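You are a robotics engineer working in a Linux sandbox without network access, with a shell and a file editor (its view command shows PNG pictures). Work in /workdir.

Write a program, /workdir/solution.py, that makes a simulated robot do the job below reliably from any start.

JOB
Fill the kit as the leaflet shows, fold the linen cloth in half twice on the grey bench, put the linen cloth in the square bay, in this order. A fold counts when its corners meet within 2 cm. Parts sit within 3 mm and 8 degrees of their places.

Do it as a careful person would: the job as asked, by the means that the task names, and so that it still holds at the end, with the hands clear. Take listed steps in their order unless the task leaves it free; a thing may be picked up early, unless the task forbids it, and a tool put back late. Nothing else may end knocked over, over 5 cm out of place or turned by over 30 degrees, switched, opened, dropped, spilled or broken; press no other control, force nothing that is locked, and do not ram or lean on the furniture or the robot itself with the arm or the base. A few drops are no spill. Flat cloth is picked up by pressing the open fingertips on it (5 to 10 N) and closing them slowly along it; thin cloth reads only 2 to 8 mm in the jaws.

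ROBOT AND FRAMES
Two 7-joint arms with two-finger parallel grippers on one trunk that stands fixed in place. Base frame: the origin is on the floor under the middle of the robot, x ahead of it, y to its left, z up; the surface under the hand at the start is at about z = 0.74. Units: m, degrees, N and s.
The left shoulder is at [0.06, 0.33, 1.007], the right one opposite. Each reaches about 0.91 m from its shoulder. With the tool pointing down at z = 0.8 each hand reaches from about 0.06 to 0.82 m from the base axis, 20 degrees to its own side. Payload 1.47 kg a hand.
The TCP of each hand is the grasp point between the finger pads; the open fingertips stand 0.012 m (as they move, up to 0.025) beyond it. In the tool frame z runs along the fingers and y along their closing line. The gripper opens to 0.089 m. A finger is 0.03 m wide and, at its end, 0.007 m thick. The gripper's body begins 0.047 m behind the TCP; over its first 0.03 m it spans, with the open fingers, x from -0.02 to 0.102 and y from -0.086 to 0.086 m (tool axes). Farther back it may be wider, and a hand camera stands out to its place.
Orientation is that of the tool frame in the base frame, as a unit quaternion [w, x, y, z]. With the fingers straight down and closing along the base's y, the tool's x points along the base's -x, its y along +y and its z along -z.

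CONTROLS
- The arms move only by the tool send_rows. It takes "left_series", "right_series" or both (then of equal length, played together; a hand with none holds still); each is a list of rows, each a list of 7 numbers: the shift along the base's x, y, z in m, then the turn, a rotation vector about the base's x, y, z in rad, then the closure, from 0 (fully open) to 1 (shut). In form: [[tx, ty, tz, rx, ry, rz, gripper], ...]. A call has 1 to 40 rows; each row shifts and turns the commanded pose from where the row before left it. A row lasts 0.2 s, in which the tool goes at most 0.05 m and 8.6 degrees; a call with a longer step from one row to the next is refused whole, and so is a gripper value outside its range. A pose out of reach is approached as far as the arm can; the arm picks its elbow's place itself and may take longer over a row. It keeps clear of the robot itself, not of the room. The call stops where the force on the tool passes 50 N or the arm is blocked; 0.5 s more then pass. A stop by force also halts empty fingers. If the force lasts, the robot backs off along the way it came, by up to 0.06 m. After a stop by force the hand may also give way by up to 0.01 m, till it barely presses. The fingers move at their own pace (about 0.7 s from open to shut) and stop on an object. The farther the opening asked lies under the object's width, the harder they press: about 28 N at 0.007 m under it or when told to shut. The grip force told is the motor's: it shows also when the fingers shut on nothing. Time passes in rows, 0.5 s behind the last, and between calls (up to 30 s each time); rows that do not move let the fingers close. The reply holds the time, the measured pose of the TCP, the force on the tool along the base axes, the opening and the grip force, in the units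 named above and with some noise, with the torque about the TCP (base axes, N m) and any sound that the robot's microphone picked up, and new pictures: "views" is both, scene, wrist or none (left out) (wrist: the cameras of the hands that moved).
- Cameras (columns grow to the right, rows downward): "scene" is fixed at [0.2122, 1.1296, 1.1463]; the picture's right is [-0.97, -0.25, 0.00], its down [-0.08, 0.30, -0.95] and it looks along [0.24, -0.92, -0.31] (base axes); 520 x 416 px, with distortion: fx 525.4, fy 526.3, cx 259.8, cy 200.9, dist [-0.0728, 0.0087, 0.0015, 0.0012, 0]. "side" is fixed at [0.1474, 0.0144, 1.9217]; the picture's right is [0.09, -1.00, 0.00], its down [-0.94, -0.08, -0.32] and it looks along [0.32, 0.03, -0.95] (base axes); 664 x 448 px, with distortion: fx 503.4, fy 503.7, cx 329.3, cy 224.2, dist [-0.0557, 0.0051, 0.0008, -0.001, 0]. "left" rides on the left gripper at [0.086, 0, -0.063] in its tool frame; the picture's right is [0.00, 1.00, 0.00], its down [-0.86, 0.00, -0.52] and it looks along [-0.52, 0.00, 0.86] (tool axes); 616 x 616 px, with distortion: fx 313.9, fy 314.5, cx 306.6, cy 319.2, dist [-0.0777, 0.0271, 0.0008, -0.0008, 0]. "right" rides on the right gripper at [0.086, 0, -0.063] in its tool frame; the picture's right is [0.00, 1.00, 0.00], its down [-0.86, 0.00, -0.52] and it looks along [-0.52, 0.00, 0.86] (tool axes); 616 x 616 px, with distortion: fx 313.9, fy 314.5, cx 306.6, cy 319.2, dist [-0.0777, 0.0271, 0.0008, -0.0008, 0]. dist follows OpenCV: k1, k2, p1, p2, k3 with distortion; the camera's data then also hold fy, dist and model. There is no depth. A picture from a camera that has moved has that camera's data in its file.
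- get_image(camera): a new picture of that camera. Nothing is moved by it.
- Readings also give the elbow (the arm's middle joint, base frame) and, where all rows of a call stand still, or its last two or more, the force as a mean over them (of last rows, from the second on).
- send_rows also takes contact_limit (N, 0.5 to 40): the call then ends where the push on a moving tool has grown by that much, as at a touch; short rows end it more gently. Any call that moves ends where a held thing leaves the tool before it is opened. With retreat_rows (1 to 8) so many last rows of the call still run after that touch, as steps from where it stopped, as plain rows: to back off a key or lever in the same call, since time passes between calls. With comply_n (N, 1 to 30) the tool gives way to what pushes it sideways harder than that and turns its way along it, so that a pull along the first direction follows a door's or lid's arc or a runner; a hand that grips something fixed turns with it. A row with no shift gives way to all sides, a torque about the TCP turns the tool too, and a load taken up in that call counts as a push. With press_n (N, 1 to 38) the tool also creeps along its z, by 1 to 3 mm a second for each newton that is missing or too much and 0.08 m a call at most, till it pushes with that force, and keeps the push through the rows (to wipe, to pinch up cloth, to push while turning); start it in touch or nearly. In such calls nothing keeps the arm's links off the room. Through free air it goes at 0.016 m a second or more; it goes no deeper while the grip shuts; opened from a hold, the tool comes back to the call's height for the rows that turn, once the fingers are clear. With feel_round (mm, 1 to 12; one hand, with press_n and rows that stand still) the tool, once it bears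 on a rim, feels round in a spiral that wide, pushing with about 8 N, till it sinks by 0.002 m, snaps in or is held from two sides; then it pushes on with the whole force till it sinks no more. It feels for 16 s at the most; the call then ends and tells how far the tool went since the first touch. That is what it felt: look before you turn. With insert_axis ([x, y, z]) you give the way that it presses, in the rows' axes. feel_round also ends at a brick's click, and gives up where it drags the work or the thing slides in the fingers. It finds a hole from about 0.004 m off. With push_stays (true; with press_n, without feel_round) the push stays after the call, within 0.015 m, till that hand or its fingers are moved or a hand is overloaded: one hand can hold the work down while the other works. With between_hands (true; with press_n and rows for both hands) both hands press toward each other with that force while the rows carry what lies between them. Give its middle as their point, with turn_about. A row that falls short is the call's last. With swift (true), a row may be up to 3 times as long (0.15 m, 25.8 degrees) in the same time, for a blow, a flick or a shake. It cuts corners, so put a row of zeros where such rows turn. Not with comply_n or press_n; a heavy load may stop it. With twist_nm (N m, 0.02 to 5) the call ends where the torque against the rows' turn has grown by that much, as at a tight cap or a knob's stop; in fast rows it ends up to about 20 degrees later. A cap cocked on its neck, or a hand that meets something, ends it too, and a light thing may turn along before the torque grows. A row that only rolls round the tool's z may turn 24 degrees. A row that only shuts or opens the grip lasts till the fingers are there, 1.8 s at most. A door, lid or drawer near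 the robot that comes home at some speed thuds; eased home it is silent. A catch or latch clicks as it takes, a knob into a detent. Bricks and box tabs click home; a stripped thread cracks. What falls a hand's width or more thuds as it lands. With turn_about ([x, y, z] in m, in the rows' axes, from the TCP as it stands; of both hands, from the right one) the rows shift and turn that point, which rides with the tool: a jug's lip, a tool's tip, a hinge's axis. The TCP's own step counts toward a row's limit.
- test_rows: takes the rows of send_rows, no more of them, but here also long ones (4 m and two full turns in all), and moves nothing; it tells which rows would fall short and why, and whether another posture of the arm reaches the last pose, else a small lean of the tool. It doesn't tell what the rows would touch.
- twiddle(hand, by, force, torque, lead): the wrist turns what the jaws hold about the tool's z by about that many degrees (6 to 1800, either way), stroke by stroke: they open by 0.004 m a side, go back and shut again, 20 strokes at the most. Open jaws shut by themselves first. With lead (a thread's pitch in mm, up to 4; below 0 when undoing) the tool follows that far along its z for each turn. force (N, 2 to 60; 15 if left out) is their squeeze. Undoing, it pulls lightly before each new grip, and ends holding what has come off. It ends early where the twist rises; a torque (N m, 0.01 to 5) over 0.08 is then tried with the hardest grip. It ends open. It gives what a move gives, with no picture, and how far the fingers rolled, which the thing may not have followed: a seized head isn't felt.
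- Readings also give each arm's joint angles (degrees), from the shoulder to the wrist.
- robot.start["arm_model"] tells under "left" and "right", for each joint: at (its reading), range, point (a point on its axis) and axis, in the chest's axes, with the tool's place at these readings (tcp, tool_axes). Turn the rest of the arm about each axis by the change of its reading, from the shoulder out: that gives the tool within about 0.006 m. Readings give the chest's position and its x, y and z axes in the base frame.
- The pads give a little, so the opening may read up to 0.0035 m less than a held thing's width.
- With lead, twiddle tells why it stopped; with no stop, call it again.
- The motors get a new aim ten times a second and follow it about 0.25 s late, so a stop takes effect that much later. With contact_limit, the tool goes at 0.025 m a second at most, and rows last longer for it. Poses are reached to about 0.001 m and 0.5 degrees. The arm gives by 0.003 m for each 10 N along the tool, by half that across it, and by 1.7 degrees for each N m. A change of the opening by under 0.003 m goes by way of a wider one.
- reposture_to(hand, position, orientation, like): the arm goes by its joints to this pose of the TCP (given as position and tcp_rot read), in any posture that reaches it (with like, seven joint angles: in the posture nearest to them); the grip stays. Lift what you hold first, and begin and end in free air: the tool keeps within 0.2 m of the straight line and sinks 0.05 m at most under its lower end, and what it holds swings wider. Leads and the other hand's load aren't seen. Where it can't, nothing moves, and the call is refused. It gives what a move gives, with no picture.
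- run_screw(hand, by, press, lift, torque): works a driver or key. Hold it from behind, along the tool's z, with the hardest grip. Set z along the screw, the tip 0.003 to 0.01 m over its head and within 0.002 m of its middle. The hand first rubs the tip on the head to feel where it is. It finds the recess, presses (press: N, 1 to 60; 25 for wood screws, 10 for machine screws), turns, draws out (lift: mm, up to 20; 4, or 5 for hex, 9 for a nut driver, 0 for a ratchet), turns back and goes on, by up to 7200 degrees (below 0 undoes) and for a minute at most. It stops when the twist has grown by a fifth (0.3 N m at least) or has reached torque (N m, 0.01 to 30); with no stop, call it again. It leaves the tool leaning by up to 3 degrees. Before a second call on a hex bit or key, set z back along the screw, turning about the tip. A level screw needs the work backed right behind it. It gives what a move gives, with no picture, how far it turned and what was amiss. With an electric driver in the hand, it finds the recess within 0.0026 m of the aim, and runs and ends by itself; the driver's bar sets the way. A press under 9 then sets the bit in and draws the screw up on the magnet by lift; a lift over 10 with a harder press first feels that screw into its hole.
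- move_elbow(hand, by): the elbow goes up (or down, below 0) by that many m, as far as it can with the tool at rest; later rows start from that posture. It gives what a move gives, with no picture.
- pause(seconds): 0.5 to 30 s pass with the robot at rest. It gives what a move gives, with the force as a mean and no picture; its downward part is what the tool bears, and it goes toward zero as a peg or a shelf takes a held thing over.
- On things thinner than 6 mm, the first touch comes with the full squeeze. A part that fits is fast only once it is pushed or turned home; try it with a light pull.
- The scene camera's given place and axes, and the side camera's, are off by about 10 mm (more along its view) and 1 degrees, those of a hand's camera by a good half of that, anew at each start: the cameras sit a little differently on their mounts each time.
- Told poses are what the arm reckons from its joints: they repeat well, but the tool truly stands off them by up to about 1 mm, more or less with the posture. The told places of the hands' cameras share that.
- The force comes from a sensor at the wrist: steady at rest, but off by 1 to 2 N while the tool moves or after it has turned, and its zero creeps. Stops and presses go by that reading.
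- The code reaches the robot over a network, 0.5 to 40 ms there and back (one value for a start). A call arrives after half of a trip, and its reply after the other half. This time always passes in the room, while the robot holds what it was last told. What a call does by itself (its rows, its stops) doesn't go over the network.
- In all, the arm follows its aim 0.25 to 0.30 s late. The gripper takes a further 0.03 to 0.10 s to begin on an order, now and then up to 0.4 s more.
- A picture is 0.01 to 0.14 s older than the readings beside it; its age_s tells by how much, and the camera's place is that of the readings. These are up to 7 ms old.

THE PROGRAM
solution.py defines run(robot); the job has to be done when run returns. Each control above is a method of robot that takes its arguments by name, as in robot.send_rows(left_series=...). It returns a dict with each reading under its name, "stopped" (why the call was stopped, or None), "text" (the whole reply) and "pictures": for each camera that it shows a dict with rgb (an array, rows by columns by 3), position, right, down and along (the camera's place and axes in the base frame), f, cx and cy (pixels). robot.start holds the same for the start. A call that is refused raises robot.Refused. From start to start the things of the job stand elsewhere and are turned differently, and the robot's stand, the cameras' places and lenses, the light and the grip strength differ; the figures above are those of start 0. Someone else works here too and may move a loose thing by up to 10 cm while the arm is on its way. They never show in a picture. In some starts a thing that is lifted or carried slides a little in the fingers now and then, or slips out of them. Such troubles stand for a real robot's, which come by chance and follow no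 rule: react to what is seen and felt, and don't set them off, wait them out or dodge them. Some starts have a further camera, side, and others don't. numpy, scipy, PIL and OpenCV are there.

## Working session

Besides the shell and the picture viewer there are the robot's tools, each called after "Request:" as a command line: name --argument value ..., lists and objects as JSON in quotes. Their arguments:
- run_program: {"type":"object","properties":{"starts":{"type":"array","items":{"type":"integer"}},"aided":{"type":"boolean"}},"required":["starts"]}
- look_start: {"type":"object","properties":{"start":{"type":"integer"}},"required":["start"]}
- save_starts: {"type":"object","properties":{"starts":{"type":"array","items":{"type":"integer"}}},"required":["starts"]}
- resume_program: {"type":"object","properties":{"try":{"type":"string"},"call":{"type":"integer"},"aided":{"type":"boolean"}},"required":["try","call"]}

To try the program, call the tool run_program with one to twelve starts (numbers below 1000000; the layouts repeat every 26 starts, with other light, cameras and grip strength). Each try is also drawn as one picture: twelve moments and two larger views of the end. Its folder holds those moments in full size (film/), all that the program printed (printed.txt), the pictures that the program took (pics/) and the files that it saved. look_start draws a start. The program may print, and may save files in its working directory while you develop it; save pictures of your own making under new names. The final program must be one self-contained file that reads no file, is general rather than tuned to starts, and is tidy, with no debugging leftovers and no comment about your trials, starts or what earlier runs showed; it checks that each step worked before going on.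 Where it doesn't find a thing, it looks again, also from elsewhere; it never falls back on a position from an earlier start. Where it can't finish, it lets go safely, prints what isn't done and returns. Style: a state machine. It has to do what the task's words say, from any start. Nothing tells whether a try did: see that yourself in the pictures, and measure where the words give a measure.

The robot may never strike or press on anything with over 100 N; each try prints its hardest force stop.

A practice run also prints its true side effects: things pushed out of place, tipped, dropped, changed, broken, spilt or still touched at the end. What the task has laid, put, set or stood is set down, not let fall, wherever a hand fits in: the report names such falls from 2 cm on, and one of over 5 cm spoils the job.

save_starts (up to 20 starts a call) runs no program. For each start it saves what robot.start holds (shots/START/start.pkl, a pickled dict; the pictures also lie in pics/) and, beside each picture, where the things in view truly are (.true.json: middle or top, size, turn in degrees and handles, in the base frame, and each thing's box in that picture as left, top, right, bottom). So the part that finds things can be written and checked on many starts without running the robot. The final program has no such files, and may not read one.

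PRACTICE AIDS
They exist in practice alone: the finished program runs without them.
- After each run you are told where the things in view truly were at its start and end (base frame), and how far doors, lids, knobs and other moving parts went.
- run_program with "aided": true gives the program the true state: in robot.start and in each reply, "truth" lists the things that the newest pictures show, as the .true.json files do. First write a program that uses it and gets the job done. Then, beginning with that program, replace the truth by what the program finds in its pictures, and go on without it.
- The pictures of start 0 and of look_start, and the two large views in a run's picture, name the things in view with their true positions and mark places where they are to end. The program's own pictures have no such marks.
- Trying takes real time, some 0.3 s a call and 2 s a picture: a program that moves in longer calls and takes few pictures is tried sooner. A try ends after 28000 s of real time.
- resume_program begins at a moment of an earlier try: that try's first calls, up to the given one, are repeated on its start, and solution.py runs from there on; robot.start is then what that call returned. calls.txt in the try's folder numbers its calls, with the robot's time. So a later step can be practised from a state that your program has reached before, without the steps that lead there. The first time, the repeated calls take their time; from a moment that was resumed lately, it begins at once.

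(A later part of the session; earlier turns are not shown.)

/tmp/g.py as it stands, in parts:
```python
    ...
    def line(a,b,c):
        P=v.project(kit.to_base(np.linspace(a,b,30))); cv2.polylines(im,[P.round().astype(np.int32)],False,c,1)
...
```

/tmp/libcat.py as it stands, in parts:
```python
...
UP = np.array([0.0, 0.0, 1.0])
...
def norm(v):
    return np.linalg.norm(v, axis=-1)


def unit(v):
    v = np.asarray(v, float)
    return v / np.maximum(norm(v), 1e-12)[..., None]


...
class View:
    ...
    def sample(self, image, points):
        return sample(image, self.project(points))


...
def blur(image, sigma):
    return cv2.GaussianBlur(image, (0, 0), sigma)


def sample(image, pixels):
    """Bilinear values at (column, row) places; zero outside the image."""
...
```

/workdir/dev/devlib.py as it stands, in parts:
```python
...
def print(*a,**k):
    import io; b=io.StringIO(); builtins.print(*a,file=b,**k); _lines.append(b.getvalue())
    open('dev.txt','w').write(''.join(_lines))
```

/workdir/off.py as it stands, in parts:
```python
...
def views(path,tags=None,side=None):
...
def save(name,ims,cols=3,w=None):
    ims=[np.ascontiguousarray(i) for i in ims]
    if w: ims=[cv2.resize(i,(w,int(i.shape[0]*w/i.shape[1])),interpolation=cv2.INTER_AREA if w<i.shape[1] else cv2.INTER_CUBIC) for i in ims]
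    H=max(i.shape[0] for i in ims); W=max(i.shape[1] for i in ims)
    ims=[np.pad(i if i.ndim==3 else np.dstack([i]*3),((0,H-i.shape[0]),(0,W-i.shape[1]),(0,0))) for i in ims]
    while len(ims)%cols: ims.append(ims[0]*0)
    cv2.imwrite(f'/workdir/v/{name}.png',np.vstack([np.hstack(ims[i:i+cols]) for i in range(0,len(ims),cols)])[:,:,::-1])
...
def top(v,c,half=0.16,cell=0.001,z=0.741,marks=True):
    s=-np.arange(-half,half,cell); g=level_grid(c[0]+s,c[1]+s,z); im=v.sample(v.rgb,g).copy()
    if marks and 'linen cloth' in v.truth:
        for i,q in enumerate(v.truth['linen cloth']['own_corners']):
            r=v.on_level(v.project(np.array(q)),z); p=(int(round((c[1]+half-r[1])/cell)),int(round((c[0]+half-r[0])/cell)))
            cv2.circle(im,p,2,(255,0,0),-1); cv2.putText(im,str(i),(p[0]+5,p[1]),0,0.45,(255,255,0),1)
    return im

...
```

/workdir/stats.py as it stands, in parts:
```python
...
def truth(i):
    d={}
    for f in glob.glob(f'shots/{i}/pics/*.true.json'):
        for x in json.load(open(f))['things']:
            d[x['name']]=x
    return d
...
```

View /workdir/start0/pics/000_side.png

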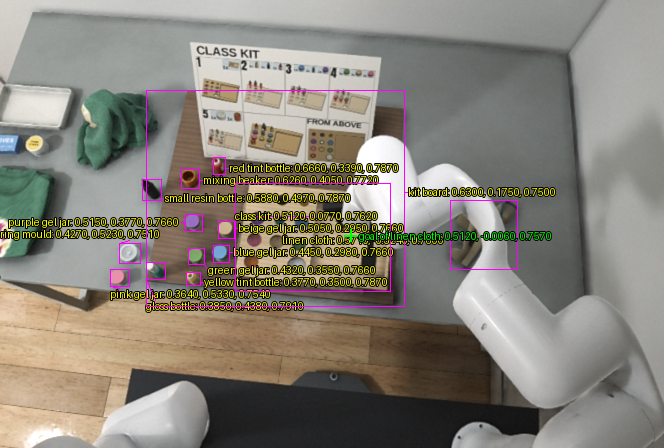

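```bash
cd /workdir && cat runs/075_start9/dev.txt | cut -c1-200; cat > /tmp/a.py <<'E'
from off import *
V=views('075_start9')
print([(i,v.tag) for i,v in enumerate(V)])
save('a',[V[i].rgb for i in (-6,-4,-3,-2,-1)]+[views('075_start2')[-2].rgb],3,520)
E
./py /tmp/a.py; cat dev/k3.py | head -100
```

```text
CAL ([0.56245, 0.02735], 0.043, [0.00415, 0.00107, 0.00271, 0.00531, 0.0008, 0.00682], [-0.092, 0.009])
  a0.22 204x153 f0.51 p0.95/c2:2 S0.85/c3:1 S0.77/c0:3 p0.76/c2:78
36 open_cloth
  a0.22 226x125 f0.57 p0.91/c2:2 S0.87/c0:1 S0.82/c3:1 p0.55/c1:44
64 open_cloth
OPEN_CLOTH: the cloth is not in the fingers
98 recover_cloth
FIND_CLOTH: the cloth lies at the edge of the pictures
  a0.24 214x132 f0.63 S0.94/c0:3 p0.88/c2:3 S0.85/c3:2 p0.65/c1:47
136 open_cloth
   c3.7 b-168 n6 180,0,42>180,15,42 0,0,0>0,0,0 [1.6, 1.6, 2.0]
  a1.00 279x276 f0.95 skew 9 true 15 err [11, 8, 1, 15] gap [7, 8, 2, 3]
214 square_cloth
  a1.00 274x276 f0.96 skew -9 true 2 err [7, 6, 5, 16] gap [3, 6, 1, 6]
250 fold_once
   c1.1 b-180 n6 180,0,30>180,0,30 0,0,0>0,0,0 [2.0, 2.0]
  a0.51 141x280 f0.95 along [0, 4] back [4, -1] z [2, 2, 3, 0]
316 fold_twice
  packet 148x144 [2.7] 3.2 SPREAD 36 back [96, 89, 97, 125] side [67, 66, 85, 65] z [8, 7, 0, 4]
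  bay False 70x187 f0.42 [47, -95] [117, 92] FINAL 36 x [59, 51, 67, 87] y [-62, -61, -78, -60] z [9, 7, 1, 3]
END 377
[(0, 'sight_right'), (1, 'sight_right'), (2, 'sight_right'), (3, 'sight_right'), (4, 'find_cloth'), (5, 'find_cloth'), (6, 'find_cloth'), (7, 'find_cloth'), (8, 'find_cloth'), (9, 'find_cloth'), (10, 'open_cloth'), (11, 'find_cloth'), (12, 'find_cloth'), (13, 'find_cloth'), (14, 'find_cloth'), (15, 'find_cloth'), (16, 'find_cloth'), (17, 'open_cloth'), (18, 'find_cloth'), (19, 'find_cloth'), (20, 'find_cloth'), (21, 'find_cloth'), (22, 'find_cloth'), (23, 'find_cloth'), (24, 'fold_once'), (25, 'find_cloth'), (26, 'find_cloth'), (27, 'find_cloth'), (28, 'fold_twice'), (29, 'fold_twice'), (30, 'check_bay')]
def packet(F):
    F.back=-heading(F.kit.yaw+90); F.last_seen=np.array(TRUTH['linen cloth']['centre'])*(1,1,0)+BENCH_Z*UP
    return flook(F,'fold2',distance=0.22)
def kc(F,tag): print('  ',tag,(F.kit.from_base(own())*1000-(0,0,740)).round().astype(int).tolist())
def stow2(F,cl,op=0.05,gap=0.006,tilt=5.0,side=0.0,force=8,sn=0.0,endy=-0.045):
    R=F.rig.right; box=cl.map.box(F.back); E=box.at(-1,side); N=E+(op-gap)*box.back; kc(F,'start'); print('stow',op,gap,tilt,side,force,sn)
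    fr0=grab(F,N,bearing(box.across),op,sn,-op/2*box.back,force,tilt,box.back); kc(F,'held')
    if R.opening<0.001: return
    back=-heading(F.kit.yaw+90); fr0=min([tool_frame(F.kit.yaw+s) for s in (0,180)],key=lambda f:norm(to_rotvec(f@fr0.T)))
    end=F.kit.at(0,endy,FLOOR_Z); D=(N-end)@back
    drag(F,fr0,back,end,[(D-0.04,0.06,30),(D-0.10,0.075,30),(0.10,0.07,30),(0.03,0.035,30)],30,FLOOR_Z)
    TAG[0]='bay'; F.last_seen=F.kit.at(0,-0.083,FLOOR_Z)
    for yaw in (-110,-180,-250): R.move(R.within_reach(viewpoint(F.last_seen,0.25,yaw,15,12))); R.look()
    short('bay'); kc(F,'bay'); print(F.kit.from_base(np.array(TRUTH['linen cloth']['corners'])).round(3).tolist())
def tpacket(F):
    F.back=-heading(F.kit.yaw+90); return Box(vec(np.array(TRUTH['linen cloth']['centre'])[:2],BENCH_Z),F.back,0.145,0.142)
def baylook(F):
    R=F.rig.right; TAG[0]='mid'; R.move(R.within_reach(viewpoint(F.kit.at(0,-0.083,FLOOR_Z),0.2,-180,15,0))); R.look()
    short('bay'); kc(F,'bay'); print((F.kit.from_base(np.array(TRUTH['linen cloth']['corners']))*1000-(0,0,740)).round().astype(int).tolist())
def stow3(F,box,b,ridge,op,sn,force=9,high=0.13,tilt=0):
    """pleat pinch at share b of depth; ridge 0 = along back"""
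    R=F.rig.right; M=box.at(b,0); print('stow3',b,ridge,op,sn,force,high); TAG[0]='mid'; kc(F,'start')
    fr=grab(F,M,bearing(box.back)+ridge,op,sn,force=force); kc(F,'held')
    if R.opening<0.001: return
    end=F.kit.at(0,-0.083,FLOOR_Z)+M-box.middle
    W=lambda p,**k: Way(p-nip_offset(fr),fr,**k)
    if b==0:
        R.move(W(M+high*UP,step=0.015),Way(rows=2)); R.look(); short('  hang')
        R.move(W(vec(end[:2],BENCH_Z+high),step=0.02),Way(rows=4),W(end+0.012*UP,step=0.01)); R.look(); short('  down')
    else:
        D=(M-end)@box.back
        R.move(W(M-0.04*box.back+high*UP,step=0.012)); R.look(); short('  hang')
        R.move(W(vec(end[:2],BENCH_Z+high+0.015)+0.1*box.back,step=0.015),W(end+0.03*box.back+0.035*UP,step=0.015),W(end+0.012*UP,step=0.01)); R.look(); short('  down')
    R.move(Way(closure=closure_for(op+0.005),rows=int(op/0.004)),press_n=2,insert_axis=[0,0,-1])
    R.move(Way(R.position+0.08*UP,step=0.02)); baylook(F)
def stow4(F,box,ridge,op,sn,force=9,high=0.10,press=5,extra=0.0):
    R=F.rig.right; M=box.middle; print('stow4',ridge,op,sn,force,high); TAG[0]='mid'; kc(F,'start')
    fr=grab(F,M,bearing(box.back)+ridge,op,sn,force=force); kc(F,'held')
    end=F.kit.at(0,-0.083,FLOOR_Z)
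    W=lambda p,**k: Way(p-nip_offset(fr),fr,**k)
    R.move(W(M+high*UP,step=0.015),W(vec(end[:2],BENCH_Z+high),step=0.02),Way(rows=4),W(end+0.006*UP,step=0.008)); R.look(); short('  down'); kc(F,'down')
    R.move(Way(rows=8),Way(closure=closure_for(0.014)),Way(closure=closure_for(op+extra),rows=int(op/0.004)),press_n=press,insert_axis=[0,0,-1]); R.look(); short('  open'); print(R.position+nip_offset(fr)-end,R.opening)
    R.move(Way(R.position+0.08*UP,step=0.02)); baylook(F)
def pinpush(F,E,back,op,gap=0.005,dz=0.0036,force=8,stop=0.010,per=0.003):
    R=F.rig.right; fr0=min([tool_frame(bearing(back)+s) for s in (90,-90)],key=lambda f:abs(R.roll(E,f))); P=E+(op-gap)*back
    def W(o,h=0.0,**k):
        t=np.degrees(np.arcsin(dz/(o+0.007))); f=turn(np.cross(back,UP),t)@fr0; y=f[:,1]*np.sign(f[:,1]@back)
        return Way(P+(dz+h)*UP-o/2*y-tip_beyond(o)*f[:,2],f,closure_for(o),**k)
    R.move(Way(vec(R.position[:2],max(R.position[2],0.83))),W(op,0.06),W(op,0.003,step=0.015))
    R.move(Way(rows=8),*[W(o,0.003) for o in np.arange(op-per,stop,-per)],Way(closure=1.0),Way(rows=3),press_n=force,insert_axis=[0,0,-1])
    print('  pinpush',round(R.opening*1000,1),'z',round((R.position+nip_offset(R.frame))[2]*1000-740,1)); TAG[0]='mid'; R.look(); short('  held'); kc(F,'held'); return fr0,P
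def stow5(F,box,op,side=0.0,endy=-0.035,**k):
    R=F.rig.right; kc(F,'start'); print('stow5',op,side,k); E=box.at(-1,side)
    fr0,N=pinpush(F,E,box.back,op,**k)
    if R.opening<0.001: return
    back=-heading(F.kit.yaw+90); end=F.kit.at(0,endy,FLOOR_Z)+side*box.width/2*box.across; D=(N-end)@back
    drag(F,fr0,back,end,[(D-0.04,0.06,30),(D-0.10,0.075,30),(0.10,0.07,30),(0.03,0.035,30)],30,FLOOR_Z); baylook(F)
def stow6(F,box,op,endy=-0.03,L=0.125,**k):
    R=F.rig.right; kc(F,'start'); C0=own(); print('stow6',op,k); E=box.at(-1,0)
    fr0,N=pinpush(F,E,box.back,op,**k); rel(F,C0,'held')
    if R.opening<0.001: return
    back=-heading(F.kit.yaw+90); fr0=min([tool_frame(F.kit.yaw+s) for s in (0,180)],key=lambda f:norm(to_rotvec(f@fr0.T)))
    R.move(nway(N+0.03*back+0.07*UP,fr0,back,10,step=0.012),nway(N+0.06*back+0.17*UP,fr0,back,10,step=0.015))
    end=F.kit.at(0,endy,FLOOR_Z)
    drag(F,fr0,back,end,[(0.165,0.155,25),(0.165,L,25),(0.12,L-0.01,30),(0.07,0.08,30),(0.03,0.04,30)],30,FLOOR_Z); baylook(F); rel(F,C0,'end')
def rel(F,C0,tag):
    d=F.kit.from_base(own())-F.kit.from_base(C0); print('   rel',tag,((d-d.mean(0))[:,1]*1000).round(),((d-d.mean(0))[:,0]*1000).round())
def baylook(F):
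    R=F.rig.right; TAG[0]='mid'; R.move(Way(vec(F.kit.at(0,-0.083,0)[:2],0.89),closure=0.0)); R.look()
    short('bay'); kc(F,'bay'); print((F.kit.from_base(np.array(TRUTH['linen cloth']['corners']))*1000-(0,0,740)).round().astype(int).tolist())
def stow4(F,box,ridge,op,sn,force=9,high=0.13,press=5,extra=0.0,b=0.0):
    R=F.rig.right; M=box.at(b,0); print('stow4',ridge,op,sn,force,high,b); TAG[0]='mid'; kc(F,'start'); C0=own()
    fr=grab(F,M,bearing(box.back)+ridge,op,sn,force=force); rel(F,C0,'held')
    end=F.kit.at(0,-0.083,FLOOR_Z)+M-box.middle
    W=lambda p,**k: Way(p-nip_offset(fr),fr,**k)
    R.move(W(M+high*UP,step=0.015),W(vec(end[:2],BENCH_Z+high),step=0.02),Way(rows=4)); R.look(); short(f'  hang {R.opening*1000:.1f}')
    R.move(W(end+0.006*UP,step=0.008)); R.look(); short('  down'); rel(F,C0,'down')
    R.move(Way(rows=8),Way(closure=closure_for(0.014)),Way(closure=closure_for(op+extra),rows=int(op/0.003)),press_n=press,insert_axis=[0,0,-1]); R.look(); short('  open')
    R.move(Way(R.position+0.08*UP,step=0.02)); baylook(F); rel(F,C0,'end')
def breathe(F,back,op=0.035):
    R=F.rig.right; R.closure=1.0; p,f=R.position-0.005*UP,R.frame; y=f[:,1]*np.sign(f[:,1]@back); C0=own(); kc(F,'start')
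    R.move(Way(p),Way(p+op/2*y,closure=closure_for(op),rows=6),Way(rows=5)); TAG[0]='mid'; R.look(); short('  free')
    R.move(Way(p,closure=closure_for(0.006),rows=6),Way(closure=1.0),Way(rows=2)); R.look(); short(f'  again {R.opening*1000:.1f}'); return C0
def stowA(F,endy=-0.045):
    R=F.rig.right; back=-heading(F.kit.yaw+90); C0=breathe(F,back); N=R.position+nip_offset(R.frame)
    fr0=turn(np.cross(back,UP),-35)@R.frame; end=F.kit.at(0,endy,FLOOR_Z); D=(N-end)@back
    drag(F,fr0,back,end,[(D-0.04,0.04,30),(D-0.10,0.065,30),(0.10,0.06,30),(0.03,0.035,30)],30,FLOOR_Z); baylook(F); rel(F,C0,'end')
def stowB(F,endx=-0.04,L=0.10):
    R=F.rig.right; back=-heading(F.kit.yaw+90); C0=breathe(F,back); N=R.position+nip_offset(R.frame)
    fr0=turn(np.cross(back,UP),-35)@R.frame
    R.move(nway(N+0.02*back+0.06*UP,fr0,back,20,step=0.012),nway(N+0.06*back+0.19*UP,fr0,back,0,step=0.015))
    fr0=turn(UP,90)@fr0; back=heading(F.kit.yaw); end=F.kit.at(endx,-0.083,FLOOR_Z)
    drag(F,fr0,back,end,[(0.175,L+0.07,20),(0.175,L+0.02,25),(0.13,L,30),(0.08,0.07,35),(0.035,0.04,35)],35,FLOOR_Z); baylook(F)
```

View /workdir/v/a.png

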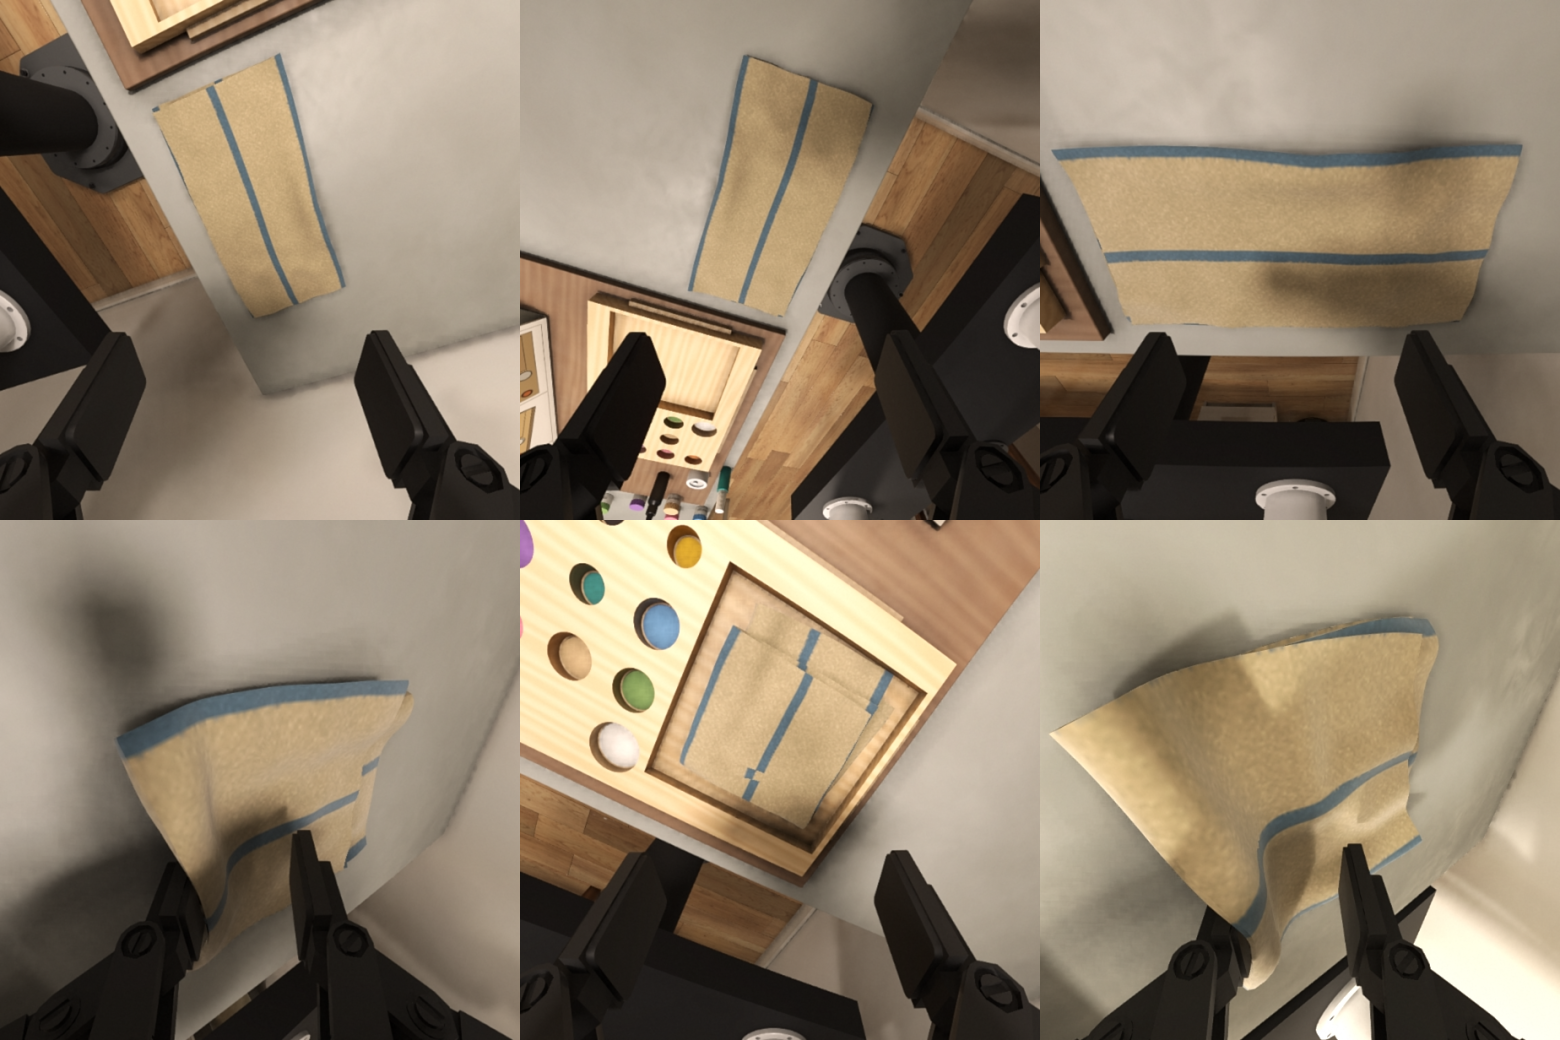

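```bash
cd /workdir && cat > /tmp/a.py <<'E'
from off import *
V=views('075_start9'); W=views('075_start2')
def crop(v,x,y,w,h,k): return cv2.resize(v.rgb[y:y+h,x:x+w],None,fx=k,fy=k,interpolation=cv2.INTER_CUBIC)
save('a',[crop(V[-2],130,150,380,380,2),crop(W[-2],0,90,540,500,1.45),top(V[18],np.array(V[18].truth['linen cloth']['centre']),0.17,0.00045,marks=False),top(V[5],np.array(V[5].truth['linen cloth']['centre']),0.12,0.00032,marks=False)],2)
print(V[5].truth['linen cloth'])
E
./py /tmp/a.py
```

```text
{'name': 'linen cloth', 'centre': [0.578, -0.391, 0.759], 'corners': [[0.465, -0.385, 0.764], [0.606, -0.505, 0.741], [0.65, -0.382, 0.765], [0.518, -0.297, 0.765]], 'top_z': 0.801, 'own_corners': [[0.606, -0.505, 0.741], [0.592, -0.412, 0.741], [0.563, -0.293, 0.741], [0.476, -0.424, 0.741]], 'lies_open': 0.26}
```

View /workdir/v/a.png

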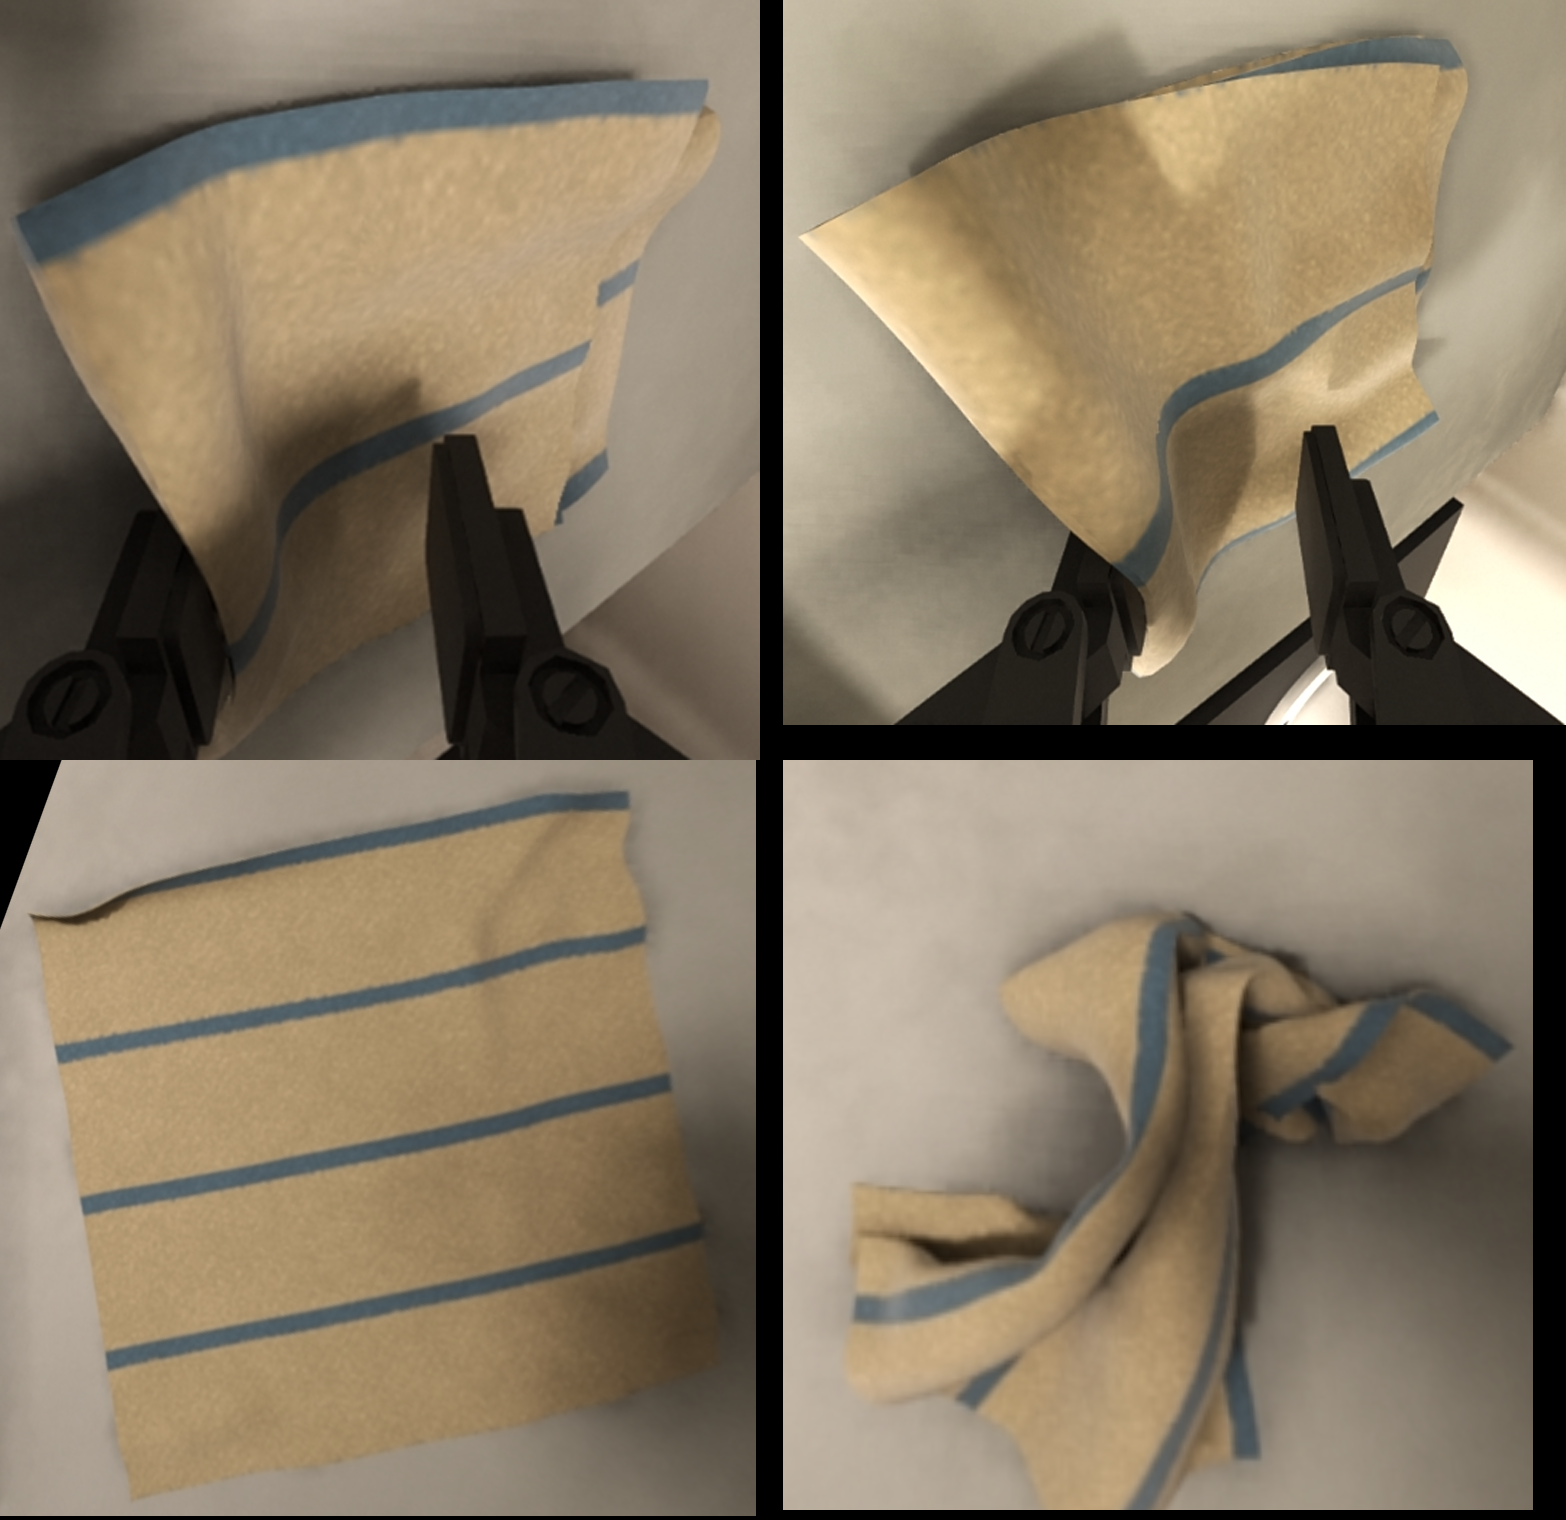

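```bash
cd /workdir && cat > /tmp/a.py <<'E'
from off import *
acc=[]; N=270
for f in sorted(glob.glob('runs/0[2-7]*/log.pkl')):
    try: V=views('/workdir/'+f)
    except Exception as e: continue
    for v in V:
        c=v.truth.get('linen cloth')
        if not c or c['lies_open']<0.93: continue
        C=np.array(c['own_corners'])
        if C[:,2].max()>0.744: continue
        for i in range(4):
            a,b=C[i],C[(i+1)%4]; u=unit(b-a); n=np.cross(u,UP); n*=np.sign(n@(a-C.mean(0)))
            if norm(b-a)<0.262: continue
            s=np.linspace(0,1,N+1); w=np.arange(-0.02,0.02,0.00025)
            P=a+np.outer(s,b-a)[:,None]+w[:,None]*n
            if v.sample(v.clear,P).min()<0.99: continue
            T=v.sample(v.tones,P); d=norm(T-np.median(T[:,-10:],1)[:,None])
            d=blur(d,1.0); ins=np.median(d[:,:10])
            if ins<0.2: continue
            # outermost crossing
            e=[]
            for r in d:
                k=np.nonzero(r>0.5*ins)[0]
                if len(k)==0 or k[-1]>=len(r)-1: e.append(np.nan); continue
                k=k[-1]; e.append(w[k]+0.00025*(r[k]-0.5*ins)/(r[k]-r[k+1]))
            e=np.array(e)[6:-6]
            if np.isnan(e).any() or abs(np.diff(e)).max()>0.0012: continue
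            acc.append((i,ndimage.gaussian_filter1d(e,3.0,order=2,mode='nearest')*1e6))
print(len(acc))
im=np.full((600,1100,3),255,np.uint8)
for i in range(4):
    A=np.array([a for j,a in acc if j==i]); 
    if not len(A): continue
    m=np.abs(A).mean(0); print(i,len(A))
    pts=np.column_stack([(np.arange(len(m))+6)*4,150*(i+1)-m/m[10:-10].max()*140]).astype(np.int32); cv2.polylines(im,[pts],False,(0,0,0),1)
    mm=m[10:-10]-ndimage.gaussian_filter1d(m,15)[10:-10]; x=(np.arange(len(m))+6)[10:-10]/N
    print([(k,int(100*(mm*np.cos(2*np.pi*k*x)).mean()/mm.std())) for k in range(6,24)])
for x in range(0,271,27): cv2.line(im,(x*4,0),(x*4,600),(200,200,255),1)
save('a',[im],1)
E
time ./py /tmp/a.py
```

```text
5
0 3
[(6, -17), (7, 3), (8, -2), (9, 14), (10, -19), (11, -9), (12, 18), (13, 15), (14, -8), (15, 7), (16, 5), (17, -4), (18, -16), (19, -2), (20, 0), (21, 4), (22, -3), (23, -6)]
1 2
[(6, -13), (7, 4), (8, 11), (9, 0), (10, 2), (11, -12), (12, 3), (13, 9), (14, -24), (15, 3), (16, -2), (17, 8), (18, 12), (19, 0), (20, -11), (21, 0), (22, 0), (23, 9)]
real	0m17.785s
user	0m16.006s
sys	0m0.737s
```

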